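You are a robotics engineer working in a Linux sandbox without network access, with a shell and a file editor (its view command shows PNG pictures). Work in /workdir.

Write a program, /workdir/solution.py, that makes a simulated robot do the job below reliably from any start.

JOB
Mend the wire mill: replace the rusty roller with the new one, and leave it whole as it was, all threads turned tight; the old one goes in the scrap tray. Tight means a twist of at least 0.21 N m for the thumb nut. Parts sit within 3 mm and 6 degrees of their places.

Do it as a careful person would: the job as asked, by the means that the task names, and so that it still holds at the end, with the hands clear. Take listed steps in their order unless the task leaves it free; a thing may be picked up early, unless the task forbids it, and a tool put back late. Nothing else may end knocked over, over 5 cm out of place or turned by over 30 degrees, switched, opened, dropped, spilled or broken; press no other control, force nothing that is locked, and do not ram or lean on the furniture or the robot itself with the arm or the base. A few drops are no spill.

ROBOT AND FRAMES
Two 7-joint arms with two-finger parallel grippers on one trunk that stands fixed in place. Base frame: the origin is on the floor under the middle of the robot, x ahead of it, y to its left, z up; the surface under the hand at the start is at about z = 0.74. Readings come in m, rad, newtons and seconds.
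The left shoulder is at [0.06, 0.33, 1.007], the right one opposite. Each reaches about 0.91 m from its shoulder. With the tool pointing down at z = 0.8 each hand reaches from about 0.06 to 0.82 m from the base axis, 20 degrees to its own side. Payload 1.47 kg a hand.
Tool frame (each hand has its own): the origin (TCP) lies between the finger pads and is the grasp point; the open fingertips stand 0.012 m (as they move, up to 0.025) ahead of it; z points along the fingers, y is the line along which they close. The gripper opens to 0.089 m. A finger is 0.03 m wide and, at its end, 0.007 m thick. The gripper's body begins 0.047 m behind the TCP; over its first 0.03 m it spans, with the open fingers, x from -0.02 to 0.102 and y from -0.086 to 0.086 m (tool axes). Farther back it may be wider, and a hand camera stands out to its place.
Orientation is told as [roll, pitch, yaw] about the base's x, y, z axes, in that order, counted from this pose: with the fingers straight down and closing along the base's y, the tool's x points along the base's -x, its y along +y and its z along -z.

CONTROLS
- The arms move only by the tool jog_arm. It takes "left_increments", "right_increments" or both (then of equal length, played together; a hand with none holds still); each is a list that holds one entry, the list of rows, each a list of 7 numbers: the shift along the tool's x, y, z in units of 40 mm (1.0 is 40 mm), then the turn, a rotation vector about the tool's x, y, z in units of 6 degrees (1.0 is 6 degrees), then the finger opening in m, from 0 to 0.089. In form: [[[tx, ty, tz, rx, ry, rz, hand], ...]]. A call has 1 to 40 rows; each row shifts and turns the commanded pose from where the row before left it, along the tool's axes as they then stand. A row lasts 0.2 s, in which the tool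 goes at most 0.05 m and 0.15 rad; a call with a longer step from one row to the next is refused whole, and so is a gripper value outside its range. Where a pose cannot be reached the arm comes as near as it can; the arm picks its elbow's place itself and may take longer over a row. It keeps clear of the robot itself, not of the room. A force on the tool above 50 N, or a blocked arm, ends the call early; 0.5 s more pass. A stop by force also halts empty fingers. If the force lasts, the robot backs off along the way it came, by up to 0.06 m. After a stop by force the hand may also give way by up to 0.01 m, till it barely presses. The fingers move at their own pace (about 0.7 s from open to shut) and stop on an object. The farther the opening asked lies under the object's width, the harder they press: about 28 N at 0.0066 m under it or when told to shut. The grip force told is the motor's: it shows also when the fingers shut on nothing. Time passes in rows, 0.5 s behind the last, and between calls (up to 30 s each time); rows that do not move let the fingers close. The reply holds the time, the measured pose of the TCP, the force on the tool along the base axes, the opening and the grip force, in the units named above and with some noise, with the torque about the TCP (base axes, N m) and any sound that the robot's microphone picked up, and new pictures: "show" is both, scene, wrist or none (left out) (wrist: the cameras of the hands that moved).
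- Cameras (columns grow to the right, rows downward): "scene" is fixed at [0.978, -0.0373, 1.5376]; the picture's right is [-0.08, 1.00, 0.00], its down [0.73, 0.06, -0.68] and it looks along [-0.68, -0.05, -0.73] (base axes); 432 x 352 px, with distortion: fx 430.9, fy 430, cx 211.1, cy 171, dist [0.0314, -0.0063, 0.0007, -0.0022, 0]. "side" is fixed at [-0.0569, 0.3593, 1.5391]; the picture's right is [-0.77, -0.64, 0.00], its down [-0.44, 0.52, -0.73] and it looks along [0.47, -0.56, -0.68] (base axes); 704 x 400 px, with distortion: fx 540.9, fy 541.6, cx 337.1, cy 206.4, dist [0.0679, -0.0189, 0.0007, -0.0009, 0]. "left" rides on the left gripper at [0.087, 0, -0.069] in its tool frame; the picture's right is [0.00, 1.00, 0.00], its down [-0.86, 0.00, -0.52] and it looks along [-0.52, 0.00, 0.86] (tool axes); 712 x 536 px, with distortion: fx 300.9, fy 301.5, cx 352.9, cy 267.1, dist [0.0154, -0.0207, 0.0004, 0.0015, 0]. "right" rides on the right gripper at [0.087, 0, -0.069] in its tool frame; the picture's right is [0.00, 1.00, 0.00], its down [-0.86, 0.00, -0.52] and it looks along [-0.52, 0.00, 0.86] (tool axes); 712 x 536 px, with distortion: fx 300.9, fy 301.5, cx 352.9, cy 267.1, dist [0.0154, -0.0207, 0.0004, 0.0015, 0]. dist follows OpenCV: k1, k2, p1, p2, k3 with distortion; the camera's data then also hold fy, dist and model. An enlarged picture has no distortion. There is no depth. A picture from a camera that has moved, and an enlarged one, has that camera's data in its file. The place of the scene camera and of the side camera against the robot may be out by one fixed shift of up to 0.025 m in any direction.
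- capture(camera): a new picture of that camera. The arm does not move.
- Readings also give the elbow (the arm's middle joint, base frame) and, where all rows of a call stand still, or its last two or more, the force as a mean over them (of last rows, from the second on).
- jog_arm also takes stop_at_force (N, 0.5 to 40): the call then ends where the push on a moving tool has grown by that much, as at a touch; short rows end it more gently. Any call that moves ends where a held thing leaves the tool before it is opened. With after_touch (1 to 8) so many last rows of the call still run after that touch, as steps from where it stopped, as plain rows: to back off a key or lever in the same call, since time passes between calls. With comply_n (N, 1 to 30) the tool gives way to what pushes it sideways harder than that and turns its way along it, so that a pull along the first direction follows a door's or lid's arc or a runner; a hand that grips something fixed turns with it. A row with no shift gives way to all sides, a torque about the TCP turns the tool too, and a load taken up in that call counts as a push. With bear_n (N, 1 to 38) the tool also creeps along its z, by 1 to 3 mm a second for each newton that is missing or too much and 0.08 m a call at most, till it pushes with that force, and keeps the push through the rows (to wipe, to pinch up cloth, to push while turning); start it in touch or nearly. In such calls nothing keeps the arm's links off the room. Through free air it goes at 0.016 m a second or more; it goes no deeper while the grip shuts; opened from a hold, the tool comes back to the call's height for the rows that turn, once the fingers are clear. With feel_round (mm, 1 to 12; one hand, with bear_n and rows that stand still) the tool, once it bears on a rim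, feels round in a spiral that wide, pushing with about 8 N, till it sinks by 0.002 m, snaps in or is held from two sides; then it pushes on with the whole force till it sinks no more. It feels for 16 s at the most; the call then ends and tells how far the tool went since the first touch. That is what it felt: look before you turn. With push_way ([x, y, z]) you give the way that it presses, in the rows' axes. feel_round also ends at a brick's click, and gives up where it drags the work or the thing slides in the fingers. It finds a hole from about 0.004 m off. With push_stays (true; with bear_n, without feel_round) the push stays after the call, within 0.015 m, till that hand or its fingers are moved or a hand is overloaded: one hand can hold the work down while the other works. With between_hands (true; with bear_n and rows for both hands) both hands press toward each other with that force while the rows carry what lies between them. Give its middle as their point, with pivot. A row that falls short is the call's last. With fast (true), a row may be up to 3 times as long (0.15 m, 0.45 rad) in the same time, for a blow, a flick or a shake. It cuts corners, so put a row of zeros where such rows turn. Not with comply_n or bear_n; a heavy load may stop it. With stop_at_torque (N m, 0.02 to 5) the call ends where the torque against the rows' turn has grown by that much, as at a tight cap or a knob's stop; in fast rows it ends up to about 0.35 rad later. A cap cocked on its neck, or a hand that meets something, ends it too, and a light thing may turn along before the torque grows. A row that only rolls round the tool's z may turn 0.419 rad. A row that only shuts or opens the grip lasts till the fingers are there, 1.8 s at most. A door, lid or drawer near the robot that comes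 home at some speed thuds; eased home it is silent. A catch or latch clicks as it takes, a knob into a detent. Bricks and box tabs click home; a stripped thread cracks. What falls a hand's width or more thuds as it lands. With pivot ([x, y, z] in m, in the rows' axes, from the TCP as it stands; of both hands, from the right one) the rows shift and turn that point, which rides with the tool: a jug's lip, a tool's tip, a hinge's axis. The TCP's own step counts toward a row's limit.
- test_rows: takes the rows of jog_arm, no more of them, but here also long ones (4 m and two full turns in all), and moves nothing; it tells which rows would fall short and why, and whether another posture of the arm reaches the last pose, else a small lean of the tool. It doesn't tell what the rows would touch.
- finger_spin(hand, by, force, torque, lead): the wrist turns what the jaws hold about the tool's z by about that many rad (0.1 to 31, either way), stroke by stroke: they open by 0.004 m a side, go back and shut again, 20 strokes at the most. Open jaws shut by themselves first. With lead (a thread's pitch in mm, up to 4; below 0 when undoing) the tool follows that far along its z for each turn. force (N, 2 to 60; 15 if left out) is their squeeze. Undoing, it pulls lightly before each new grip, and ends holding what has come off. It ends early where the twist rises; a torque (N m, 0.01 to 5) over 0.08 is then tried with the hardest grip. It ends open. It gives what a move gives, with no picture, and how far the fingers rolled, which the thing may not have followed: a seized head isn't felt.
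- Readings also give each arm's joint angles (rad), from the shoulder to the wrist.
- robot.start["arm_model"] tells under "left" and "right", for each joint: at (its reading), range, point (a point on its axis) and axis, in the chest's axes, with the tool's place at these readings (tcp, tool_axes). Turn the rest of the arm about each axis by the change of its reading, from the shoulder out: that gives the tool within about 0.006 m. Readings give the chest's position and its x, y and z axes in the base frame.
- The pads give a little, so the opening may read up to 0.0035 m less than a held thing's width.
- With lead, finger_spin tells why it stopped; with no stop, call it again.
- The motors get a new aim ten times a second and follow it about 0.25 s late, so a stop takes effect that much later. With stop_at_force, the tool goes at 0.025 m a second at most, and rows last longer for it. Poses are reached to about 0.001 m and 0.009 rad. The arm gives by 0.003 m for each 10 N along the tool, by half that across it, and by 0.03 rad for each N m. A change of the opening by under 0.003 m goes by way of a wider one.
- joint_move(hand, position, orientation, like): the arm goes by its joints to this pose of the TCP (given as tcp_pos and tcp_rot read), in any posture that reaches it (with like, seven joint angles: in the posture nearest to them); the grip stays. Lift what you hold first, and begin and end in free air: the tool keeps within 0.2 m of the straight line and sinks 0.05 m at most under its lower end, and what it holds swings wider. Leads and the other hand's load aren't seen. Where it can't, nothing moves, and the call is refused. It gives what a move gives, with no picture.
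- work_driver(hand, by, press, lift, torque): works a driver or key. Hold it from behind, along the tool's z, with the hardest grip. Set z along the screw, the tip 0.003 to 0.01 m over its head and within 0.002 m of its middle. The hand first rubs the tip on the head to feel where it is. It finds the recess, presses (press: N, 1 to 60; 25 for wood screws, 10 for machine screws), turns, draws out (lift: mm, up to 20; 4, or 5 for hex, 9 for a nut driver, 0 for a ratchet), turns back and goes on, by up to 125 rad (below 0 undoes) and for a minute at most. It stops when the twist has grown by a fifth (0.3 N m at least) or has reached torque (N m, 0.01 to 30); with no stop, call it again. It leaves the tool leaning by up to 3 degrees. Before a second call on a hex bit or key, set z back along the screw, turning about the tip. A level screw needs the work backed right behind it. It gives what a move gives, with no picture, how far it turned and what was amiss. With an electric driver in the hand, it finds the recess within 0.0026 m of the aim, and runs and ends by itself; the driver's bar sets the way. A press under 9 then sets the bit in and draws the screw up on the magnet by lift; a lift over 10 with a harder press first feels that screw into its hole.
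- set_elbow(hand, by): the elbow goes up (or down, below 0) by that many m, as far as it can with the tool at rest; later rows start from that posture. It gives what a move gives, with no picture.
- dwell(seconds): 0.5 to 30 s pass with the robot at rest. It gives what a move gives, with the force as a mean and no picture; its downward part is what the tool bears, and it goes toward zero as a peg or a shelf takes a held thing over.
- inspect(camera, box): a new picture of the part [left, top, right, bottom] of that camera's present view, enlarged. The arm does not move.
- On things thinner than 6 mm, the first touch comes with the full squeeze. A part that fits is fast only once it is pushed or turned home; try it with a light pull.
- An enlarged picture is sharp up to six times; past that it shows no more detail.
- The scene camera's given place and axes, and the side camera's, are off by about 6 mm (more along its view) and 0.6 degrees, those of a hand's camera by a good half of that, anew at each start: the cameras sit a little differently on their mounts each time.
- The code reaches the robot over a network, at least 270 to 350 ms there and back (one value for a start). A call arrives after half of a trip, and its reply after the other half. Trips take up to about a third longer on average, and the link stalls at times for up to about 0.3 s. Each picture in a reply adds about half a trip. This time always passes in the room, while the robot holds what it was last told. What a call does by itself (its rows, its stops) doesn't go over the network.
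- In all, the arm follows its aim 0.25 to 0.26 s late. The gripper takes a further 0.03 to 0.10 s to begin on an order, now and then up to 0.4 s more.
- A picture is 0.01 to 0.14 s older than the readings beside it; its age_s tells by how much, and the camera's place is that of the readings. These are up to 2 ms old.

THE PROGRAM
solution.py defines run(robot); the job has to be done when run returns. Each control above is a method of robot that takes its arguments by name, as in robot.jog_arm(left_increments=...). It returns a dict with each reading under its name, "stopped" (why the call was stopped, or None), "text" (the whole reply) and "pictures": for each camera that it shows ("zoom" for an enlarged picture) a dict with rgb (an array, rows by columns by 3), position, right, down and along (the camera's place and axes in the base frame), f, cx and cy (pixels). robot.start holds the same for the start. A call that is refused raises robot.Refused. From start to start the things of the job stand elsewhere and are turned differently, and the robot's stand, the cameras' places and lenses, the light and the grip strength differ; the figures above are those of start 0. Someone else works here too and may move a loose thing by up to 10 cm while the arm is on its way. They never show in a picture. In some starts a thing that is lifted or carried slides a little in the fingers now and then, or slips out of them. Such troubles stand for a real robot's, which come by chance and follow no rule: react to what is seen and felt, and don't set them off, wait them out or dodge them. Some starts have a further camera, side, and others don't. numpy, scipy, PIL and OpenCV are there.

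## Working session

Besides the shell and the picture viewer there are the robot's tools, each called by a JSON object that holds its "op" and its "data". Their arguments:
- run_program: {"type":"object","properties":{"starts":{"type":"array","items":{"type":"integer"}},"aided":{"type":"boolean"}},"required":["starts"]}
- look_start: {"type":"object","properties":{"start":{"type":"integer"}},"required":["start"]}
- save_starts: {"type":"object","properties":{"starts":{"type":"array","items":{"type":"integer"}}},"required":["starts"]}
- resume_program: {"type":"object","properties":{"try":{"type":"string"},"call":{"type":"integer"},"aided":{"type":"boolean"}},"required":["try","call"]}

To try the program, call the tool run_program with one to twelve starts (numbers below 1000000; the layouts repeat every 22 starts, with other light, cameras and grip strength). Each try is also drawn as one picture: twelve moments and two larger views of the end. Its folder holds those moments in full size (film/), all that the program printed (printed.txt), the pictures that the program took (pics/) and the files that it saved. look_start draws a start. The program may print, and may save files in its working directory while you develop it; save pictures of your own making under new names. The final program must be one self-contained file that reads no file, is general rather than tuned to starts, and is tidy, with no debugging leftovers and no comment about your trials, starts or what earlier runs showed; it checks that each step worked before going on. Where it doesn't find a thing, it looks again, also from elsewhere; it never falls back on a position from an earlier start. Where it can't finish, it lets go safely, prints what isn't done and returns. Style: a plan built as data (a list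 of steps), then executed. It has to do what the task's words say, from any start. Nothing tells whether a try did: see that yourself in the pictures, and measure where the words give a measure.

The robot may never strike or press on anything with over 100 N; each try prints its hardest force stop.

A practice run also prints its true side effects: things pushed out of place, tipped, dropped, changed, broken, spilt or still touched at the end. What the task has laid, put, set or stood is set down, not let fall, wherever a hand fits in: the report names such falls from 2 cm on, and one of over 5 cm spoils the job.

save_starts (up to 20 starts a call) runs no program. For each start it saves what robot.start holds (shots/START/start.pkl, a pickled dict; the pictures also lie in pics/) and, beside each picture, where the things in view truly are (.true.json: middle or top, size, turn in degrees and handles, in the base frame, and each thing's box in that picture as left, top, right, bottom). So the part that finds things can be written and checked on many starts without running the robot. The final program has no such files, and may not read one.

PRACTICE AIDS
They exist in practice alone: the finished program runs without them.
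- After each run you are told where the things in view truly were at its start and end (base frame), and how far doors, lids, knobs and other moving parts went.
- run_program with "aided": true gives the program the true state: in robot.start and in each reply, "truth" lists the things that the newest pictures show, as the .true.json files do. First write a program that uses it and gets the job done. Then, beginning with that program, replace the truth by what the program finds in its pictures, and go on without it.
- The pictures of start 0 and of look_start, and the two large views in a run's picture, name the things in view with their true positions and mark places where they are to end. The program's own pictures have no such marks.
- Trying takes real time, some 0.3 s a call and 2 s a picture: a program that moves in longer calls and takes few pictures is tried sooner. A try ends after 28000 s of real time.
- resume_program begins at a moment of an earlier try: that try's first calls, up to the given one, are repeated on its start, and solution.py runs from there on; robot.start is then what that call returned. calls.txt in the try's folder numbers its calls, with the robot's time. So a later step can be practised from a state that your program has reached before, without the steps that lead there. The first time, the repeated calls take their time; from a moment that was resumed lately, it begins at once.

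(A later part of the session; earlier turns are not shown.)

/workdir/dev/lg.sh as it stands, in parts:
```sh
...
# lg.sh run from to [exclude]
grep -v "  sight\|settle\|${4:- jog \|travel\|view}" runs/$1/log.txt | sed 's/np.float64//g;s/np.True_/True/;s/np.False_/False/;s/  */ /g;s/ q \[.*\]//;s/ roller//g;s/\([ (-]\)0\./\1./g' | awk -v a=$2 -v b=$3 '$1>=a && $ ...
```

```bash
cd /workdir && cat src/d_bench.py
```

```text
# ------------------------------------------------------------------ what is where

SURVEY_HEIGHT = 1.05                    # the fingers clear the leaflet up here
CERTAIN, SURE, FOUND, FAINT = 0.85, 0.75, 0.62, 0.53    # scores of a sighting
THREAD_LENGTH = 8 * MM                  # a nut rises so far till it is off its stud


class Bench:
    """The things on the table, how to find them, and how to move the hands among them."""

    def __init__(self, robot):
        self.arms = [Arm(robot, "left"), Arm(robot, "right")]
        self.fitter = self.busy = None  # the arm that works on the mill; the arm now in use
        self.views = [arm.first_view for arm in self.arms]
        self.things = {thing.name: thing for thing in (
            Thing("mill", MILL), Thing("scrap tray", TRAY), Thing("leaflet", LEAFLET),
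            Thing("new roller", roller("grey"), (0, 0, 75.2)),
            Thing("rusty roller", roller("rust"), (0, 0, 75.2)),
            Thing("grooved roller", roller("dark"), (0, 0, 105.6)),
            Thing("bridge", BRIDGE, (0, 0, 130.5)),
            Thing("crank-side nut", NUT, (STUD_X, 0, 147.5)),
            Thing("other nut", NUT, (-STUD_X, 0, 147.5)))}
        self.mill, self.tray, self.leaflet, new_roller, *self.parts = self.things.values()
        for part in self.parts:
            part.mounted = True
        self.parts.append(new_roller)
        self.terrains = {}
        self.failed = []                # poses of a hand that have not worked out
        self.mistaken = []              # where a fallen part seemed to be, but was not
        self.rounds = 0                 # of looking from all around; each takes other lookouts

    def mounted(self):
        return [part for part in self.parts if part.mounted]

    def seat(self, part):
        return self.mill.pose @ part.seat

    def solids(self, thing):
        """The solids to fit: the mill's include the parts that are in it."""
        parts = self.mounted() if thing is self.mill else []
        return thing.shape.solids + [solid.shifted(part.seat[:3, 3])
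                                     for part in parts for solid in part.shape.solids]

    def standing(self, but=None):
        """The things whose place is known, other than those in a hand."""
        left_out = [but, *(arm.load for arm in self.arms), *(self.mounted() * (but is self.mill))]
        return [t for t in self.things.values() if t.pose is not None and t not in left_out]

    def blockers(self, thing):
        """What may hide a thing from a camera."""
        held = [(arm.tool @ arm.hold, arm.load.shape.solids)
                for arm in self.arms if arm.load not in (None, thing)]
        return held + [(other.pose, other.shape.solids) for other in self.standing(thing)]

    def terrain(self, but=None):
        things = self.standing(but)
        key = b"".join(thing.pose.tobytes() for thing in things)
        if key not in self.terrains:
            self.terrains = dict([*self.terrains.items()][-2:] + [(key, Terrain(things))])
        return self.terrains[key]

    # -- seeing

    def look(self, arm):
        view = arm.look()
        note_view(self, arm, view)  #DEV
        return view

    def sight(self, thing, view, guess, leeway):
        """Fits a thing near a guessed pose, and scores it by its edges and colours."""
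        blockers = self.blockers(thing)
        edges, found = view.fit(self.solids(thing), guess, leeway, blockers)
        if found is None:
            return UNSEEN
        colours = view.likeness(thing.shape, found, blockers)
        note("  sight", thing.name, "edges %.2f colours %.2f" % (edges, colours), untwist(inv(guess) @ found) / np.repeat([MM, DEG], 3))  #DEV
        score = edges + 0.25 * colours - 0.04 * self.is_reversed(thing, found)
        return Sighting(max(score, 0) * ramp(colours, 0.1, 0.35), found)

    def is_reversed(self, thing, place):
        """Whether a pose has a roller's gear at the other end than it is believed to be."""
        return (thing in self.parts and thing.shape.order == 1 and thing in self.standing()
                and place[:3, 0] @ thing.pose[:3, 0] < 0)

    def gap(self, part, place, others=None):
        """How far a part is from the other things; below zero it would sink into the mill."""
        gaps = []
        for other in others or self.standing(part):
            skin = apply(inv(other.pose) @ place, part.shape.skin)
            gap = min(solid.distance(skin).min() for solid in other.shape.solids)
            gaps.append(gap if other is self.mill or other.mounted else max(gap, 0))
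        return min(gaps)

    def taken(self, thing, place):
        """Whether a place is where another part is known to be."""
        return any(
            norm(other.pose[:3, 3] - place[:3, 3]) < (24 if other.shape is thing.shape else 14) * MM
            for other in self.standing(thing) if other in self.parts)

    def plausible(self, part, sighting):
        """A sighting that only counts if the part neither floats nor sinks into anything."""
        if not sighting.score or self.taken(part, sighting.pose):
            return UNSEEN
        doubts = sum(norm(place - sighting.pose[:3, 3]) < 10 * MM for place in self.mistaken)
        gap = min(self.gap(part, sighting.pose), part.shape.bottom(sighting.pose) - TABLE_HEIGHT)
        score = sighting.score * 0.85 ** doubts * ramp(-abs(gap), -10 * MM, -4 * MM)
        return Sighting(score, sighting.pose)

    def unexplained(self, part, view):
        """A view in which to look for a part: if it fell, without the edges of the other things."""
        if part.fell_at is None:
            return view
        return view.without([(other.pose, other.shape.solids) for other in self.standing(part)
                             if other is not self.leaflet])

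    def polish(self, thing, view, guess):
        """The best of several fits about a pose, for either way round."""
        if thing.fell_at is not None:
            return self.polish_fallen(thing, view, guess)
        turns = [0] if thing.shape is NUT else [0, 4, -4, 180, 184, 176]
        return best([self.sight(thing, view, spun(guess, turn * DEG), spread(5, 5, 1, yaw=3))
                     for turn in turns])

    def polish_fallen(self, part, view, guess):
        """The best of several fits about a pose, for any way up and on whatever is under it."""
        shape, eye, nut = part.shape, view.camera[:3, 3], part.shape is NUT

        def on_table(frame):
            """A pose moved along the line of sight till it is on the table."""
            ray = eye - frame[:3, 3]
            return pose(ray * (TABLE_HEIGHT - shape.bottom(frame)) / ray[2]) @ frame

        def fit_still(lie):
            upright = abs(lie[2, 2])
            leeway = spread(7, 7, 1, roll=10 * (0.2 < upright < 0.4),
                            yaw=25 * (1 - upright) if nut else 4)
            return self.plausible(part, self.sight(part, view, lie, levelled(leeway, lie)))

        def fit_free(start, scale):
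            return self.sight(part, view, start, spread(10, 8, 8, 18, 14, 6 * (not nut)) * scale)

        def flat(frame):
            turns = {NUT: range(0, 360, 45), BRIDGE: [0]}.get(shape, [0, 180])
            return [pose(frame[:3, 3], heading(frame) + turn * DEG) for turn in turns]

        def lies(frame):
            return [shape.lying(frame)] + [
                on_table(level @ tilt(roll * DEG)) for roll in shape.rolls
                for level in flat(frame)[:1 if nut and roll != 90 else None]]

        still = best([fit_still(lie) for lie in lies(guess)])
        for _ in range(2):
            if not 0.25 < still.score < 1:
                break
            before, level = still, flat(still.pose)[0]
            still = best([still] + [fit_still(lie) for shift in ring(8 * MM, 0, 4)
                                    for lie in lies(spun(level @ pose(shift), 20 * DEG * nut))])
            if still.score < before.score + 0.03:
                break
        if still.score > FOUND and self.gap(part, still.pose) > 12 * MM:
            return still
        rolls = {NUT: (0, 40, 140, 180), BRIDGE: range(0, 360, 45)}.get(shape, range(0, 180, 45))
        pitches = [0] if nut else [0, -35, 35]
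        askew = [facing(frame, eye) @ tilt(pitch=pitch * DEG) @ tilt(roll * DEG)
                 for frame in flat(guess) for roll in rolls for pitch in pitches]
        starts = [max(frame, on_table(frame), key=lambda start: start[2, 3]) for frame in askew]
        fits = [fit_free(start, 1) for start in [guess, *starts]] + [still]
        fits = [best([fit_free(fit.pose, scale) for scale in (1, 0.3)])
                for fit in sorted(fits, key=lambda fit: -fit.score)[:4] if fit.score]
        if best(fits).score:
            ray = (best(fits).pose[:3, 3] - eye) / norm(best(fits).pose[:3, 3] - eye)
            fits += [fit_free(pose(ray * depth * MM) @ best(fits).pose, 0.4)
                     for depth in (-24, -12, 12, 24)]
        free = best([self.plausible(part, fit) for fit in fits])
        note("  fallen", part.name, "still %.2f free %.2f" % (still.score, free.score), *[describe(f.pose) for f in (still, free)])  #DEV
        return still if free.score < still.score + 0.05 else free

    def guesses(self, thing, view, centre, radius):
        """Poses that are worth a closer look."""
        blockers, terrain = self.blockers(thing), self.terrain(thing)
        found = view.sweep(thing.shape, centre, radius, blockers, terrain, 5)
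        if thing.fell_at is not None:
            for level in (0.014, 0.06, 0.12):
                found += view.sweep(thing.shape, self.mill.pose[:2, 3], 0.11, blockers, terrain, 2,
                                    TABLE_HEIGHT + level)
            found += [raised(self.seat(thing), height) for height in np.arange(0, 0.06, 0.01)]
        return [guess for guess in found if not self.taken(thing, guess)]

    def search(self, thing, views, centre, radius):
        """The best sighting of a thing within a radius, in the first view to be sure of it."""
        found, fallen = UNSEEN, thing.fell_at is not None
        for view in views:
            view = self.unexplained(thing, view)
            fits = [self.sight(thing, view, guess, spread(9, 9, 1 + 4 * fallen, yaw=6))
                    for guess in self.guesses(thing, view, centre, radius)]
            for _ in range(3 if fallen else 1):
                rough = best(fits)
                if rough.score < (0.2 if fallen else FOUND - 0.15):
                    break
                found = best([found, self.polish(thing, view, rough.pose)] + [rough] * (not fallen))
                fits = [fit for fit in fits if fit.score and apart(fit.pose, rough.pose) > 8 * MM]
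            if found.score > SURE:
                break
        note("search", thing.name, "%.2f" % found.score, describe(found.pose))  #DEV
        return found

    def lookouts(self, centre):
        """Yields views of a place from above it, then from all around it."""
        carrying = [arm for arm in self.arms if arm.load]
        arms = carrying or sorted(self.arms, key=lambda arm: norm(arm.shoulder[:2] - centre))
        around = apply(pose(yaw=self.rounds), ring(0.2, 0, 4))[:, :2]
        self.rounds += 1
        for arm, offset, wind in product(arms, [0, *around], (80 * DEG, 280 * DEG)):
            self.travel(arm, arm.lookout(centre + offset, SURVEY_HEIGHT, wind))
            yield self.look(arm)

    def find(self, thing, views, centre, radius):
        """Finds a thing in these views, or else goes and looks for it from elsewhere.

        The more views it takes, the less sure a sighting need be.
        """
        found = self.search(thing, views, centre, radius)
        for count, view in enumerate(self.lookouts(centre) if found.score < FOUND else ()):
            if thing.fell_at is not None and count < 2:
                self.find_leaflet([view])
                self.keep_track(view, centre, 0.25, but=thing)
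            found = best([found, self.search(thing, [view], centre, max(radius, 0.35))])
            if found.score > np.interp(count, (0, 13), (SURE, FOUND)):
                break
            if count == 3 and thing in self.parts and thing.fell_at is None:
                thing.fell_at = centre
        if found.score < FOUND:
            self.mistaken = []
            if thing in self.parts:
                thing.pose = None
            raise Missing(f"the {thing.name} is not to be seen")
        self.believe(thing, found.pose)

    def doubt(self, thing):
        """Notes that a thing may not be where it seemed to be, and looks for it afresh."""
        self.mistaken.append(thing.pose[:3, 3])
        self.find(thing, [], thing.pose[:2, 3] if thing.fell_at is None else thing.fell_at, 0.14)

    def keep_track(self, view, centre, radius, but):
        """Notes the new places of the loose things near a fall, which may have been pushed."""
        for thing in self.standing(but):
            loose = thing is self.tray or (thing in self.parts and not thing.mounted)
            _, shown = view.project(thing.pose[None, :3, 3] + (0, 0, 0.02), self.blockers(thing))
            if (loose and shown.all() and norm(thing.pose[:2, 3] - centre) < radius
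                    and self.sight(thing, view, thing.pose, spread(3, 3, 1, yaw=2)).score < SURE):
                found = self.search(thing, [view], thing.pose[:2, 3], 0.07)
                if found.score > SURE and apart(found.pose, thing.pose) < 0.1:
                    self.believe(thing, found.pose)

    def believe(self, thing, place):
        """Notes where a thing was seen. A fallen part may have dropped back into its seat.

        The ends of the bridge look alike, so it is taken to have turned the shorter way.
        """
        before = thing.former if thing.pose is None else thing.pose
        if thing.shape is BRIDGE and place[:3, 0] @ before[:3, 0] < 0:
            place = place @ pose(yaw=np.pi)
        if thing.fell_at is None:
            thing.pose = thing.shape.lying(place)
            return
        thing.pose, seat = thing.shape.plain(place), self.seat(thing)
        height = place[2, 3] - seat[2, 3]
        in_line = thing.shape is NUT or thing.shape is BRIDGE or place[:3, 0] @ seat[:3, 0] > 0
        if (apart(place, seat) < 3 * MM and lean(thing.pose) < 6 * DEG and in_line
                and abs(height) < 3 * MM + THREAD_LENGTH * (thing.shape is NUT)):
            thing.pose, thing.mounted, thing.height, thing.fell_at = seat, True, height, None

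    def follow_up(self, thing, view):
        """Brings a loose thing's pose up to date. Tells whether it was about where believed."""
        before = thing.pose
        near = self.polish(thing, self.unexplained(thing, view), before)
        far = self.search(thing, [view], before[:2, 3], 0.14) if near.score < CERTAIN else UNSEEN
        if near.score > max(FOUND, far.score - 0.1):
            self.believe(thing, min((near.pose @ turn for turn in thing.shape.symmetries),
                                    key=lambda same: distance(before, same)))
            return True
        if far.score > FOUND:
            self.believe(thing, far.pose)
        else:
            self.doubt(thing)
        return False

    def calibrate(self, views):
        """Fits the mill's pose and the mounts of the hand cameras to all the views at once."""
        solids = self.solids(self.mill)
        fits = [(view, view.fit(solids, self.mill.pose, spread(14, 14, 6, 1, 1, 3), []))
                for view in views]
        note("calibrate", [round(fit.score, 2) for _, fit in fits])  #DEV
        seen = [(view, inv(view.camera) @ fit.pose) for view, fit in fits if fit.score > 0.42]
        if sum(view.mount is self.fitter.mount for view, _ in seen) < 3:
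            raise Trouble("the mill is not clear in enough views")
        leeway = np.r_[spread(50, 50, yaw=10), np.tile(spread(4, 4, 4, 0.5, 0.5, 0.5), 2)]
        for reach in (0, 0, 3, 2, 2, 2):
            rates, offsets, weights = [], [], []
            for view, alone in seen:
                outline = view.outline(solids, self.mill.pose, [])
                if reach:
                    found, weight = view.nearest_edges(outline, reach)
                else:
                    found = outline.by_pose @ untwist(inv(self.mill.pose) @ view.camera @ alone)
                    weight = np.ones(len(found))
                rates.append(np.hstack([outline.by_pose] + [
                    outline.by_mount * (view.mount is arm.mount) for arm in self.arms]))
                offsets.append(found)
                weights.append(weight)
            moved = np.concatenate([np.zeros(6)] + [arm.mount for arm in self.arms])
            step = solve(*map(np.concatenate, (rates, offsets, weights)), moved, leeway)
            self.mill.pose = self.mill.pose @ twist(step[:6])
            for arm, change in zip(self.arms, step[6:].reshape(2, 6)):
                arm.mount += change
        note("mill", untwist(self.mill.pose), [round(w.mean(), 2) for w in weights], *[arm.mount / np.repeat([MM, DEG], 3) for arm in self.arms])  #DEV
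        for part in self.mounted():
            part.pose = self.seat(part)

    def find_leaflet(self, views):
        """The leaflet is only an obstacle, so its colours place it well enough."""
        known, blockers = self.leaflet.pose, self.blockers(self.leaflet)
        centre, radius = (self.mill.pose[:2, 3], 0.45) if known is None else (known[:2, 3], 0.12)

        def likeness(shape, guess):
            return np.mean(sorted(view.likeness(shape, guess, blockers) for view in views)[-3:])

        guesses = [guess for view in views
                   for guess in view.sweep(LEAFLET, centre, radius, blockers, Terrain([]), 2)]
        place = max(guesses, key=partial(likeness, LEAFLET))
        if likeness(LEAFLET, place) < 0.55:
            return
        for step in (1, 0.3):
            near = [place @ pose((0, y * 7 * MM, 0), yaw * 2.5 * DEG)
                    for y, yaw in grid(range(-3, 4), range(-2, 3)) * step]
            place = max(near, key=lambda guess: sum(
                view.likeness(LEAFLET_FOOT, guess, blockers) for view in views))
        note("leaflet", *["%.2f %.2f %s" % (likeness(LEAFLET, p), likeness(LEAFLET_FOOT, p), describe(p)) for p in (known, place) if p is not None])  #DEV
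        if known is None or sum(likeness(shape, place) - likeness(shape, known)
                                for shape in (LEAFLET, LEAFLET_FOOT)) > 0.6:
            self.leaflet.pose = place

    @cached_property
    def roughness(self):
        """A function that tells how little places on the table look like bare wood."""
        corner, cell, count = self.mill.pose[:2, 3] - 0.4, 5 * MM, 160
        points = np.c_[corner + grid(range(count), range(count)) * cell,
                       np.full(count ** 2, TABLE_HEIGHT)]
        rough = np.ones((count, count))
        for view in self.views:
            pixels, shown = view.project(points, [(self.mill.pose, MILL.solids)])
            energy = cv2.GaussianBlur(view.slopes[..., 0] + view.slopes[..., 2], (0, 0), 2.5)
            odd = np.max([ramp(np.sqrt(energy), 0.012, 0.025)]
                         + [view.colours[name] for name in ("blue", "red", "dark")], axis=0)
            seen = sample(odd, pixels.reshape(count, count, 2))
            rough = np.minimum(rough, np.where(shown.reshape(count, count), seen, 1))
        rough = cv2.dilate(rough, np.ones((5, 5)))
        note_map(rough)  #DEV
        return lambda places: map_coordinates(rough, (places[:, :2] - corner).T / cell, order=0,
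                                              mode="nearest")

    # -- moving about

    def travel(self, arm, goal):
        """Takes a hand to a pose, with the other arm out of its way."""
        if self.busy not in (arm, None):
            self.travel(self.busy, self.busy.rest())
        self.busy = arm
        if arm.miss(goal) > 2 * MM:
            self.square_up(arm)
            self.move(arm, goal, arm.routes(goal))
            if self.square_up(arm):
                self.move(arm, goal, arm.routes(goal))

    def move(self, arm, goal, routes):
        """Follows the best of these routes, as low as is clear."""
        plans = [self.clear_way(arm, route, goal) for route in routes]
        _, lack, path = min(plans, key=lambda plan: plan[0])
        note("travel", arm.side, "lack %.4f rows %d top %.3f" % (lack, len(path), max(p[2, 3] for p in path)), np.round([p[0] for p in plans]), arm.polar(goal))  #DEV
        if lack > 4 * MM:
            raise Trouble(f"there is no clear way for the {arm.side} hand")
        arm.follow(path)

    def clear_way(self, arm, route, goal):
        """Lifts a route over the things. Returns its cost, the room it lacks, and its poses."""
        terrain, skin = self.terrain(), arm.skin()
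        heights = np.array([tool[2, 3] for tool in route])
        lifts = [0.015 - terrain.headroom(tool, skin, 0.022, TABLE_HEIGHT + 0.022)
                 for tool in route]
        wanted = maximum_filter1d(heights + lifts, 3)
        wanted = np.maximum(wanted, heights[[0, -1]].min() if arm.load else heights)
        path = [arm.drawn_in(raised(tool, lift)) for tool, lift in zip(route, wanted - heights)]
        shifts = np.array([apart(a, b) for a, b in zip(route, path)])
        lack = max([0] + [4 * MM - terrain.headroom(path[k], skin, 6 * MM)
                          for k in np.flatnonzero(shifts > MM)])
        cost = np.sum(1 + 10 * (wanted - TABLE_HEIGHT) + 200 * shifts)
        return cost + 1e5 * lack, lack, path + [goal]

    def square_up(self, arm):
        """Undoes the drift of an empty arm's elbow and wrist. Tells whether it left its place.

        The hand sways as the joints swing back, so for a wide swing it first goes high up.
        """
        here, drift = arm.tool, max(abs(arm.joints[2]), abs(arm.joints[4]))
        slant, sway = lean(here @ DOWN), max(0.02, 0.035 * drift ** 2)
        if arm.load or drift < 0.5:
            return False
        if drift > 1.1 + slant:
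            note("wide swing", arm.side, arm.joints)  #DEV
            _, bearing, _, wind = arm.polar(here)
            high = arm.unpolar(0.35, bearing, REST_HEIGHT, wind)
            self.move(arm, high, [between(here, high, 0.025)])
            arm.swing(arm.rest())
            return True
        if slant < 8 * DEG and self.terrain().headroom(here, arm.skin(), sway) > 0.9 * sway:
            arm.swing(here)
        return False
```

```bash
cd /workdir && cat src/c_arm.py; cat dev/bias.py; cat dev/cl.sh; cat dev/ed.py; ls runs | tail -20
```

```text
# ------------------------------------------------------------------ arms

DOWN = np.diag([-1.0, 1.0, -1.0, 1.0])
ARM_LENGTH = 0.6483                     # from the shoulder to the wrist
HAND_LENGTH, WRIST_OFFSET = 0.247, 0.076
ROLL_RANGE = 2.6                        # of the last joint, either way
REST_HEIGHT = 1.1
OPEN, AJAR, SHUT = 0.048, 0.041, 0.02   # the fingers, for all but the thinnest grips


def between(start, end, step):
    """Poses from one to another, at most a step and a row's turn apart."""
    change = untwist(inv(start) @ end)
    count = math.ceil(max(norm(change[:3]) / step, norm(change[3:]) / 0.14, 1))
    turns = [twist([0, 0, 0, *change[3:] * k / count]) for k in range(1, count + 1)]
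    return [start @ pose(change[:3] * k / count) @ turn for k, turn in enumerate(turns, 1)]


class Arm:
    """One arm with its camera. Its wind is the hand's yaw, counted from the way the arm points."""

    def __init__(self, robot, side):
        self.robot, self.side = robot, side
        start, model = robot.start, robot.start["arm_model"][side]
        self.shoulder = start["chest position"] + np.array(model["point"][0]) @ start["chest axes"]
        self.pan_sign = np.sign(model["axis"][0][2])
        self.roll_sign = np.sign(np.dot(model["axis"][6], model["tool_axes"][2]))
        self.read(start)
        self.opening = min(self.width, 0.089)
        self.mount = np.zeros(6)
        self.load = self.hold = None    # the thing in the hand, and its pose in the tool frame
        self.first_view = View(start["pictures"][side], self.mount, self.body())
        self.camera_to_tool = inv(self.first_view.reported) @ self.tool

    def read(self, reply):
        self.tool = np.eye(4)
        self.tool[:3, :3] = Rotation.from_euler("xyz", reply[self.side + "_tcp_rot"]).as_matrix()
        self.tool[:3, 3] = reply[self.side + "_tcp_pos"]
        self.tool = self.tool @ DOWN
        self.width = reply[self.side + "_gripper_width"]
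        self.torque = reply[self.side + "_ft_torque"][2]
        self.joints = reply[self.side + "_joint angles"]
        self.last_joint = self.joints[6] * self.roll_sign

    def body(self):
        return self.tool, gripper(round(self.width / MM))

    def skin(self):
        """Points on the hand and its load, in the tool frame."""
        if self.load:
            return np.r_[hand_skin(self.clear), apply(self.hold, self.load.shape.skin)]
        return hand_skin(max(self.opening, OPEN))

    @property
    def clear(self):
        """The opening that frees what the fingers hold."""
        return round(self.opening + AJAR - SHUT, 3)

    def look(self):
        picture = self.robot.capture(camera=self.side)["pictures"][self.side]
        view = View(picture, self.mount, None)
        self.tool = view.reported @ self.camera_to_tool
        view.hand = self.body()
        return view

    def holds_something(self):
        return self.width > self.opening + 4 * MM

    # -- reach

    def polar(self, tool):
        """Radius, bearing, height and wind of a tool pose."""
        x, y = tool[:2, 3] - self.shoulder[:2]
        bearing = math.atan2(y, x)
        wind = (heading(tool @ DOWN) - bearing) % TURN
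        return np.array([math.hypot(x, y), bearing, tool[2, 3], wind])

    def unpolar(self, radius, bearing, height, wind, *slant):
        place = self.shoulder[:2] + radius * np.array([np.cos(bearing), np.sin(bearing)])
        level = pose((*place, height), bearing + wind)
        return (level @ twist([0, 0, 0, *slant]) if slant else level) @ DOWN

    def wrist(self, tool):
        """Where the wrist is for a tool pose, as seen from the shoulder."""
        axis = tool[:3, 2]
        behind = tool[:3, 3] - HAND_LENGTH * axis - self.shoulder
        across = behind - (behind @ axis) * axis
        return behind - WRIST_OFFSET * across / norm(across)

    def headway(self, tool):
        """How much higher than a pose the hand can get."""
        x, y, z = self.wrist(tool)
        return math.sqrt(max(ARM_LENGTH ** 2 - x * x - y * y, 0)) - z

    def strain(self, tool):
        """How awkward a pose is for this arm; over 1 it is out of reach."""
        wrist = self.wrist(tool)
        if norm(wrist) > ARM_LENGTH - MM:
            return np.inf
        _, bearing, _, wind = self.polar(tool)
        inward = -bearing * np.sign(self.shoulder[1])
        return max(abs(wind - np.pi) / (135 * DEG - 0.7 * lean(tool @ DOWN)), inward / (80 * DEG),
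                   0.15 / norm(wrist[:2]), (norm(wrist) - 0.45) / 0.22)

    def above(self, tool, height):
        """A pose raised by a height, or by as much as the arm can."""
        return raised(tool, np.clip(self.headway(tool), 0, height))

    def behind(self, tool, distance):
        """A pose drawn back along the fingers by a distance, or by as much as the arm can."""
        wrist, back = self.wrist(tool), -tool[:3, 2]
        outward = wrist @ back
        room = math.sqrt(max(outward ** 2 + ARM_LENGTH ** 2 - wrist @ wrist, 0)) - outward
        return tool @ pose((0, 0, -np.clip(room, 0, distance)))

    def drawn_in(self, tool):
        """A pose moved level towards the shoulder, if that is what it takes to reach it."""
        x, y, z = self.wrist(tool)
        share = math.sqrt(max((ARM_LENGTH - MM) ** 2 - z * z, 0) / (x * x + y * y))
        return pose(min(share - 1, 0) * np.array([x, y, 0])) @ tool

    def leant_in(self, tool):
        """A pose leant about the fingertips, if that is what it takes to have room above it."""
        tips, higher = apply(tool, (0, 0, FINGER_TIP)), raised(tool, 0.01)
        shift = (self.drawn_in(higher) - higher)[:3, 3]
        return twist([*tips, *np.cross((0, 0, 1), shift) / HAND_LENGTH]) @ pose(-tips) @ tool

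    def lookout(self, place, height, wind):
        """The upright pose at this height that is nearest to a place."""
        radius, bearing = self.polar(pose((*place, 0)))[:2]
        rise = height + HAND_LENGTH - self.shoulder[2]
        farthest = np.sqrt(ARM_LENGTH ** 2 - rise ** 2) + WRIST_OFFSET - 0.02
        return self.unpolar(np.clip(radius, 0.28, farthest), bearing, height, wind)

    def rest(self):
        return self.unpolar(0.3, 25 * DEG * np.sign(self.shoulder[1]), REST_HEIGHT, np.pi)

    def routes(self, goal):
        """Yields rows of poses that lead to a goal. They differ in where the hand turns."""
        start, end = [np.r_[self.polar(tool), untwist(spun(tool, -heading(tool @ DOWN)) @ DOWN)[3:]]
                      for tool in (self.tool, goal)]
        start[3] += TURN * round((np.pi - self.last_joint - start[3]) / TURN)
        inner = np.r_[0.4, (start[1:3] + end[1:3]) / 2]
        turn_at = [[np.r_[place[:3], start[3:]], np.r_[place[:3], end[3:]]]
                   for place in (start, end, inner)]
        for corners in [[start, end]] + [[start, *turn, end] for turn in turn_at]:
            points = [start]
            for a, b in zip(corners, corners[1:]):
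                change = b - a
                length = np.hypot(change[0], change[1] * max(a[0], b[0]))
                angle = np.hypot(change[1] + change[3], norm(change[4:]))
                count = math.ceil(max(length / 0.025, angle / 0.13, np.abs(change).max()))
                points += list(np.linspace(a, b, count + 1)[1:])
            yield [self.unpolar(*point) for point in points]

    # -- moves

    def swing(self, goal):
        """Goes to an upright pose by the joints, and ends with the elbow squarely over the arm."""
        _, bearing, _, wind = self.polar(goal)
        like = [bearing * self.pan_sign, 0, 0, self.joints[3], 0, self.joints[5],
                (np.pi - wind) * self.roll_sign]
        orientation = Rotation.from_matrix((goal @ DOWN)[:3, :3]).as_euler("xyz")
        reply = self.robot.joint_move(hand=self.side, position=goal[:3, 3].tolist(),
                                      orientation=orientation.tolist(), like=[*map(float, like)])
        self.read(reply)
        note_reply(self, reply, [], "swing")  #DEV
        if reply["stopped"]:
            raise Trouble(f"the {self.side} arm was stopped: {reply['stopped']}")

    def jog(self, steps, opening=None, **stop):
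        """Sets the fingers, then makes the steps. Tells whether the stop asked for ended them."""
        if opening is not None and opening != self.opening:
            self.opening, steps = opening, [np.zeros(6), *steps]
        if not len(steps):
            return False
        units = np.repeat([0.04, 6 * DEG], 3)
        rows = [[*map(float, step / units), float(self.opening)] for step in steps]
        reply = self.robot.jog_arm(**{self.side + "_increments": [rows]}, **stop)
        self.read(reply)
        note_reply(self, reply, rows, stop)  #DEV
        if self.load and not self.holds_something():
            raise Trouble(f"the {self.load.name} slipped out of the {self.side} hand")
        if reply["stopped"] and not (stop and "asked" in reply["stopped"]):
            raise Trouble(f"the {self.side} arm was stopped: {reply['stopped']}")
        return bool(reply["stopped"])

    def grip(self, opening):
        self.jog([], opening)

    def follow(self, poses, step=0.035, **stop):
        """Goes through the poses. Tells whether the stop asked for ended the move."""
        poses = poses[:1] + [p for a, b in zip(poses, poses[1:]) for p in between(a, b, step)]
        while poses:
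            poses = between(self.tool, poses[0], step) + poses[1:]
            leg, poses = [self.tool] + poses[:40], poses[40:]
            if self.jog([untwist(inv(a) @ b) for a, b in zip(leg, leg[1:])], **stop):
                return True
            if self.miss(leg[-1]) > 15 * MM:
                raise Trouble(f"the {self.side} arm fell short of its aim")
        return False

    def miss(self, goal):
        return distance(goal, self.tool)

    def settle(self, goal, within=0.5 * MM):
        """Goes to a pose in free air, and corrects what the joints' play leaves over."""
        for _ in range(4):
            if self.miss(goal) > within:
                self.follow([goal], 0.02)
        note("settle", untwist(inv(goal) @ self.tool) / np.repeat([MM, DEG], 3))  #DEV

    def feel(self, goal, force, step=5 * MM):
        """Moves slowly to a pose. Tells whether something held the hand back on the way."""
        way = (goal - self.tool)[:3, 3]
        stopped = self.follow([goal], step, stop_at_force=force)
        return stopped or (goal - self.tool)[:3, 3] @ way > 3 * MM * norm(way)

    def roll_room(self, way):
        """How far the hand can still roll clockwise (way 1) or anticlockwise (-1)."""
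        return ROLL_RANGE - way * self.last_joint

    def roll(self, angle, opening, advance=0.0, rate=0.41, **stop):
        """Rolls the hand clockwise. Returns the angle made and whether the stop ended it."""
        before, count = self.last_joint, math.ceil(abs(angle) / rate + 1e-9)
        steps = [np.array([0, 0, advance, 0, 0, angle]) / count] * count
        stopped = self.jog(steps, opening, **stop)
        return self.last_joint - before, stopped
import glob,re,pickle,numpy as np
np.set_printoptions(precision=1,suppress=True,linewidth=200,sign=' ',floatmode='fixed')
def ring(r,n): a=np.arange(n)*2*np.pi/n; return np.c_[r*np.cos(a),r*np.sin(a)]
NUD=np.r_[np.zeros((2,2)),ring(1.2,6),ring(2.4,8)]
vec=lambda s:np.array(s[s.index('[')+1:s.index(']')].split(),float)
A=[];S=[]
for f in sorted(glob.glob('/workdir/runs/02[5-8]*/log.txt')+glob.glob('/workdir/runs/03[05]*/log.txt')):
    try: V=pickle.load(open(f.replace('log.txt','views.pkl'),'rb'))
    except Exception: continue
    first={};seated=[];k=0;hold=None;fit=V[0]['side']
    for l in open(f):
        if '=====' in l: k=0
        m=re.search(r'#\d+ view \w+ (\d+)',l)
        if m: v=V[int(m[1])]
        m=re.search(r'#\d+ hold (.*) (\d\.\d+) \[',l)
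        if m:
            hold=vec(l)
            if m[1] not in first and m[1]!='new roller': first[m[1]]=hold[:3]-v['hold'][:3,3]*1e3 if v['things'][m[1]][2] is None and v['side']==fit else None
        if re.search(r'#\d+ put in \[',l):
            d=vec(l)
            if d[2]>-2.5: s=1 if abs(hold[5])>90 else -1; seated.append((*(d[:2]+NUD[k]*(s,-s)),d[2],k+1))
            k+=1
    B=np.array([b for b in first.values() if b is not None])
    if len(B)<2 or not seated: continue
    b=np.median(B,axis=0); s=np.array(seated)
    print(f[14:26].strip('/'),'bias',b,'n',len(B),'mad',np.median(abs(B-b),axis=0),'seated',np.median(s[:,:3],axis=0),'tries',s[:,3].astype(int))
    A+=[np.r_[b,x] for x in s]; S+=[(n,x-b) for n,x in first.items() if x is not None]
A=np.array(A); np.set_printoptions(precision=2)
print('rms seated',np.sqrt((A[:,3:6]**2).mean(0)),'after',np.sqrt(((A[:,3:6]-A[:,:3])**2).mean(0)),'corr',[round(np.corrcoef(A[:,i],A[:,3+i])[0,1],2) for i in range(3)])
for n in dict(S): x=np.array([d for m,d in S if m==n]); print(n,np.median(x,axis=0),np.percentile(abs(x),85,axis=0))
#!/bin/bash
grep -v "  sight\|view " | sed "s/np.float64//g;s/  */ /g;s/ q \[[^]]*\]//;s/{'stop_at_force': \([0-9]*\)}/f\1/;s/{'stop_at_torque': \([0-9.]*\)}/t\1/;s/ (left hand)//;s/ (right hand)//;s/\([ ([-]\)0\./\1./g;s/stops so far.*//;s/the force on the tool //" | cut -c1-${W:-165}
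A,B,C,D,J=['/workdir/src/'+n+'.py' for n in ('a_shapes','b_vision','c_arm','d_bench','e_job')]
def sub(p,a,b):
    s=open(p).read(); assert s.count(a)==1,(p,a,s.count(a)); open(p,'w').write(s.replace(a,b))
def span(p,a,z,b):
    s=open(p).read(); assert s.count(a)==1,(p,a,s.count(a)); i=s.index(a); j=s.index(z,i); open(p,'w').write(s[:i]+b+s[j:])
031_start103
032_start103
032_start36
033_start112
033_start113
033_start114
033_start115
033_start116
033_start117
033_start118
033_start119
033_start120
033_start121
033_start122
033_start123
034_start117
035_start115
035_start116
035_start117
035_start121
```

```bash
cd /workdir && time python3 dev/bias.py
```

```text
026_start30 bias [-1.1 -0.2  0.5] n 4 mad [ 0.3  0.1  0.1] seated [-0.1  0.4  0.1] tries [ 1  1  1]
026_start31 bias [-0.4 -1.1 -0.0] n 3 mad [ 0.7  0.1  0.0] seated [ 0.4 -0.9 -0.3] tries [ 1  1  1]
026_start32 bias [ 0.3  0.0  0.2] n 5 mad [ 0.5  0.2  0.1] seated [ 0.4 -0.6 -0.1] tries [ 1  1  1]
026_start33 bias [-0.6  0.4 -0.3] n 5 mad [ 0.2  0.0  0.1] seated [ 0.8  0.6 -0.1] tries [ 1  1  1]
026_start34 bias [-0.6 -0.4 -0.4] n 4 mad [ 0.3  0.1  0.3] seated [-0.3 -0.3  0.1] tries [ 1  1  1]
026_start35 bias [-0.8  0.5 -0.2] n 4 mad [ 0.0  0.0  0.0] seated [ 0.2  0.2 -0.1] tries [ 1  1  1]
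026_start36 bias [-1.3 -0.7  0.2] n 4 mad [ 0.9  0.0  0.5] seated [-0.7 -0.6  0.0] tries [ 1  1  2]
026_start37 bias [-1.2 -0.4 -0.3] n 3 mad [ 0.6  0.0  0.0] seated [-0.5 -0.3 -0.3] tries [ 1  1  1]
027_start38 bias [ 0.2 -0.2 -0.4] n 3 mad [ 0.6  0.1  0.1] seated [-0.3 -0.1 -0.4] tries [ 1  1  1]
027_start39 bias [-0.7  0.4  0.5] n 4 mad [ 0.4  0.1  0.5] seated [ 0.4  0.5  0.0] tries [ 2  1  1]
027_start40 bias [ 0.1 -0.8 -0.1] n 5 mad [ 0.2  0.2  0.0] seated [ 0.4 -1.3 -0.0] tries [ 1  1  1]
027_start41 bias [-0.1 -0.2  0.0] n 5 mad [ 0.1  0.1  0.2] seated [ 0.2 -0.1 -0.0] tries [ 1  1]
027_start42 bias [-0.1 -0.1 -0.5] n 3 mad [ 0.1  0.1  0.3] seated [ 0.5 -0.4  0.5] tries [ 1  1  1]
027_start43 bias [-0.8 -0.3 -0.5] n 4 mad [ 1.2  0.0  0.8] seated [-1.9 -0.0  0.4] tries [ 6  6  5]
027_start44 bias [-0.5  0.5 -0.1] n 3 mad [ 0.1  0.0  0.1] seated [ 0.4  0.1 -0.0] tries [ 1  1  1]
027_start45 bias [-2.1 -1.0  0.1] n 3 mad [ 0.8  0.1  0.4] seated [-1.3 -0.6 -0.2] tries [ 5  5  2]
027_start47 bias [-1.4 -0.6 -0.2] n 4 mad [ 0.4  0.0  0.4] seated [-0.5  0.1  0.1] tries [ 1  1  1]
027_start48 bias [ 0.3  0.5 -0.3] n 4 mad [ 0.4  0.1  0.5] seated [ 0.7 -0.3 -0.0] tries [ 1  1  1]
027_start49 bias [ 0.5  0.5  0.0] n 5 mad [ 0.1  0.1  0.4] seated [ 1.9  0.2  0.4] tries [ 1  1]
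028_start50 bias [ 1.0  0.2 -0.5] n 4 mad [ 0.8  0.1  0.5] seated [ 1.2 -0.2  0.0] tries [ 1  1  1]
028_start51 bias [-0.2 -0.5  0.1] n 3 mad [ 0.9  0.1  0.7] seated [ 0.3 -0.8 -0.2] tries [ 1  1  1]
028_start52 bias [ 0.2 -0.1 -0.2] n 4 mad [ 0.1  0.2  0.6] seated [ 0.8 -1.1 -0.0] tries [ 1  1  1]
028_start53 bias [-0.6 -0.1  1.0] n 4 mad [ 0.3  0.1  0.0] seated [-0.9 -0.1  0.4] tries [ 6  1  1]
028_start54 bias [ 0.3  0.3 -0.1] n 4 mad [ 0.2  0.3  0.4] seated [ 0.2  0.5  0.0] tries [ 1  1  1]
028_start55 bias [-0.5  0.6 -0.1] n 4 mad [ 0.3  0.1  0.2] seated [ 0.4  1.0 -0.1] tries [ 1  1  1]
028_start56 bias [ 0.8  0.2 -0.1] n 5 mad [ 0.8  0.2  0.3] seated [ 0.4 -0.7  0.3] tries [ 1  1  1]
028_start57 bias [-0.3  0.1  0.3] n 3 mad [ 0.2  0.0  0.1] seated [-0.2  0.1  0.2] tries [ 1  1  1]
028_start59 bias [-0.2  0.0 -0.3] n 3 mad [ 0.0  0.0  0.2] seated [ 0.4  1.2 -0.0] tries [ 1]
028_start60 bias [-0.2 -0.3 -0.4] n 3 mad [ 0.1  0.0  0.2] seated [ 0.2  0.0 -0.3] tries [ 2  1  1]
028_start61 bias [-0.3  0.3  0.4] n 4 mad [ 0.3  0.1  0.4] seated [ 0.3  0.2 -0.1] tries [ 1  1  1]
030_start103 bias [ 0.3 -0.5  0.3] n 5 mad [ 0.3  0.2  0.8] seated [ 0.4 -0.6  0.3] tries [ 1  1  1]
030_start106 bias [-1.4 -0.0 -0.2] n 5 mad [ 0.7  0.1  0.3] seated [-0.9  0.3 -0.5] tries [ 2  1  6]
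030_start108 bias [-0.5 -0.3  0.2] n 5 mad [ 0.5  0.0  0.4] seated [ 0.3 -0.7  0.3] tries [ 1  1  1]
030_start110 bias [-0.1 -0.3  0.0] n 5 mad [ 0.7  0.0  0.2] seated [ 0.0 -0.3 -0.1] tries [ 1  1  1]
035_start115 bias [-1.6 -1.0 -0.4] n 5 mad [ 0.9  0.1  0.9] seated [-1.2 -1.0  0.5] tries [ 2  1  2]
035_start116 bias [-2.3 -1.1  0.0] n 5 mad [ 0.9  0.1  0.1] seated [-1.5 -1.0  0.8] tries [ 1  7  7]
035_start117 bias [ 0.2  0.6  0.4] n 5 mad [ 0.4  0.1  0.8] seated [ 0.4  0.3  0.7] tries [ 1  1  1]
035_start121 bias [-1.8 -0.4 -0.1] n 5 mad [ 1.1  0.1  0.2] seated [-1.2 -0.1 -0.7] tries [ 5  1  6]
rms seated [ 0.85  0.63  0.45] after [ 0.77  0.49  0.50] corr [np.float64(0.7), np.float64(0.6), np.float64(0.21)]
other nut [ 0.01  0.02 -0.36] [ 1.19  0.47  1.24]
bridge [ 0.35 -0.01  0.00] [ 0.96  0.15  0.22]
grooved roller [-0.38  0.00  0.92] [ 0.79  0.12  1.24]
rusty roller [-0.24  0.01  0.16] [ 0.80  0.16  0.77]
crank-side nut [ 0.16 -0.00 -0.22] [ 1.17  0.44  0.97]
real	0m0.517s
user	0m0.588s
sys	0m0.020s
```

```bash
cd /workdir && for s in 115 116 117 121; do echo "--- $s"; grep -n "on stud\|===== screw\|hold .* nut" runs/035_start$s/log.txt | sed 's/  */ /g' | cut -c1-130; done
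```

```text
--- 115
134: 124.3 #47 hold crank-side nut 0.98 [ 0.937 -1.056 15.49 0.876 -0.52 -18.198]
213: 231.7 #95 hold other nut 0.97 [ -0.269 -1.389 16.964 1.963 -0.996 -10.677]
716: 543.4 #275 ===== screw on the crank-side nut
738: 561.6 #284 hold crank-side nut 0.94 [ 0.232 -0.919 16.674 -0.277 -0.111 120.215]
747: 569.3 #290 on stud [-0.241 0.385 -8.229 -0.091 0.272 -0.038]
803: 654.5 #324 ===== screw on the other nut
827: 675.1 #335 hold other nut 1.00 [ 0.061 -1.03 16.268 -0.648 -0.072 179.755]
835: 681.9 #340 on stud [ 0.42 0.415 -8.729 0.045 0.217 -0.041]
846: 695.9 #344 hold other nut 0.82 [ -1.054 -1.122 15.168 10.288 -3.125 179.515]
855: 703.7 #350 on stud [-1.223 0.617 -9.025 0.253 0.075 0.165]
--- 116
136: 129.6 #50 hold crank-side nut 1.08 [ -0.119 -1.127 16.128 -0.024 -0.281 -11.212]
212: 233.9 #95 hold other nut 1.04 [-0.949 -1.119 16.063 0.088 -0.445 -4.636]
831: 646.2 #360 ===== screw on the crank-side nut
852: 664.3 #368 hold crank-side nut 0.95 [ -0.817 -1.019 15.947 -0.279 0.092 119.893]
862: 673.4 #375 on stud [ 0.045 0.429 -9.252 -0.066 -0.133 0.026]
930: 772.6 #421 ===== screw on the other nut
952: 791.3 #430 hold other nut 1.02 [ -0.94 -1.112 15.965 0.205 -0.371 -149.59 ]
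960: 798.0 #435 on stud [ 0.121 0.365 -9.238 0.062 0.068 -0.051]
971: 812.3 #439 hold other nut 1.05 [ -2.983 -1.064 15.565 -1.61 0.108 -149.572]
982: 822.0 #447 on stud [ 0.851 -1.718 -8.016 0.331 -0.15 -0.293]
--- 117
148: 137.8 #57 hold crank-side nut 1.07 [ -0.948 0.58 15.283 0.313 -0.273 -11.886]
227: 245.7 #105 hold other nut 1.07 [ 0.729 0.565 15.393 0.842 -0.503 -6.744]
542: 471.3 #239 ===== screw on the crank-side nut
567: 494.5 #251 hold crank-side nut 0.98 [ 0.638 0.584 16.234 -0.035 0.09 90.07 ]
575: 501.3 #256 on stud [-0.053 0.23 -8.064 0.054 -0.041 -0.03 ]
586: 516.1 #260 hold crank-side nut 1.00 [-2.029 0.596 14.684 -2.984 -3.673 89.994]
591: 519.3 #262 ===== screw on the crank-side nut
600: 522.8 #264 hold crank-side nut 1.07 [-1.546 0.75 14.927 -3.182 -4.078 89.995]
645: 550.2 #281 hold crank-side nut 0.98 [ -0.41 0.668 16.914 -1.167 -2.036 150.283]
655: 559.2 #288 on stud [-0.174 1.137 -7.682 -0.143 -0.239 -0.109]
716: 648.8 #327 ===== screw on the other nut
740: 668.9 #338 hold other nut 1.04 [ 0.458 0.69 16.727 0.359 -0.342 -119.755]
749: 676.8 #344 on stud [-0.505 0.783 -7.48 0.018 0.002 0.155]
--- 121
157: 126.8 #49 hold crank-side nut 0.93 [ -0.339 -0.233 15.35 0. -1.959 -10.536]
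233: 228.7 #94 hold other nut 0.97 [-0.287 -0.261 16.065 -0.273 -0.041 -6.829]
913: 634.3 #343 ===== screw on the crank-side nut
934: 651.1 #351 hold crank-side nut 0.85 [ -0.751 -0.825 15.359 3.296 1.446 -150.087]
945: 660.5 #359 on stud [ 0.816 0.862 -9.662 0.167 -0.298 0.016]
956: 675.9 #363 hold crank-side nut 0.87 [ -1.003 -0.601 15.057 3.75 1.269 -150.1 ]
965: 684.8 #369 on stud [-0.266 -1.475 -8.367 0.248 -0.021 -0.134]
1023: 772.5 #407 ===== screw on the other nut
1046: 792.5 #415 hold other nut 0.93 [ -1.197 -0.259 16.524 -0.32 -0.13 179.857]
1056: 800.8 #422 on stud [-0.159 -0.903 -8.374 0.656 0.082 -0.019]
```

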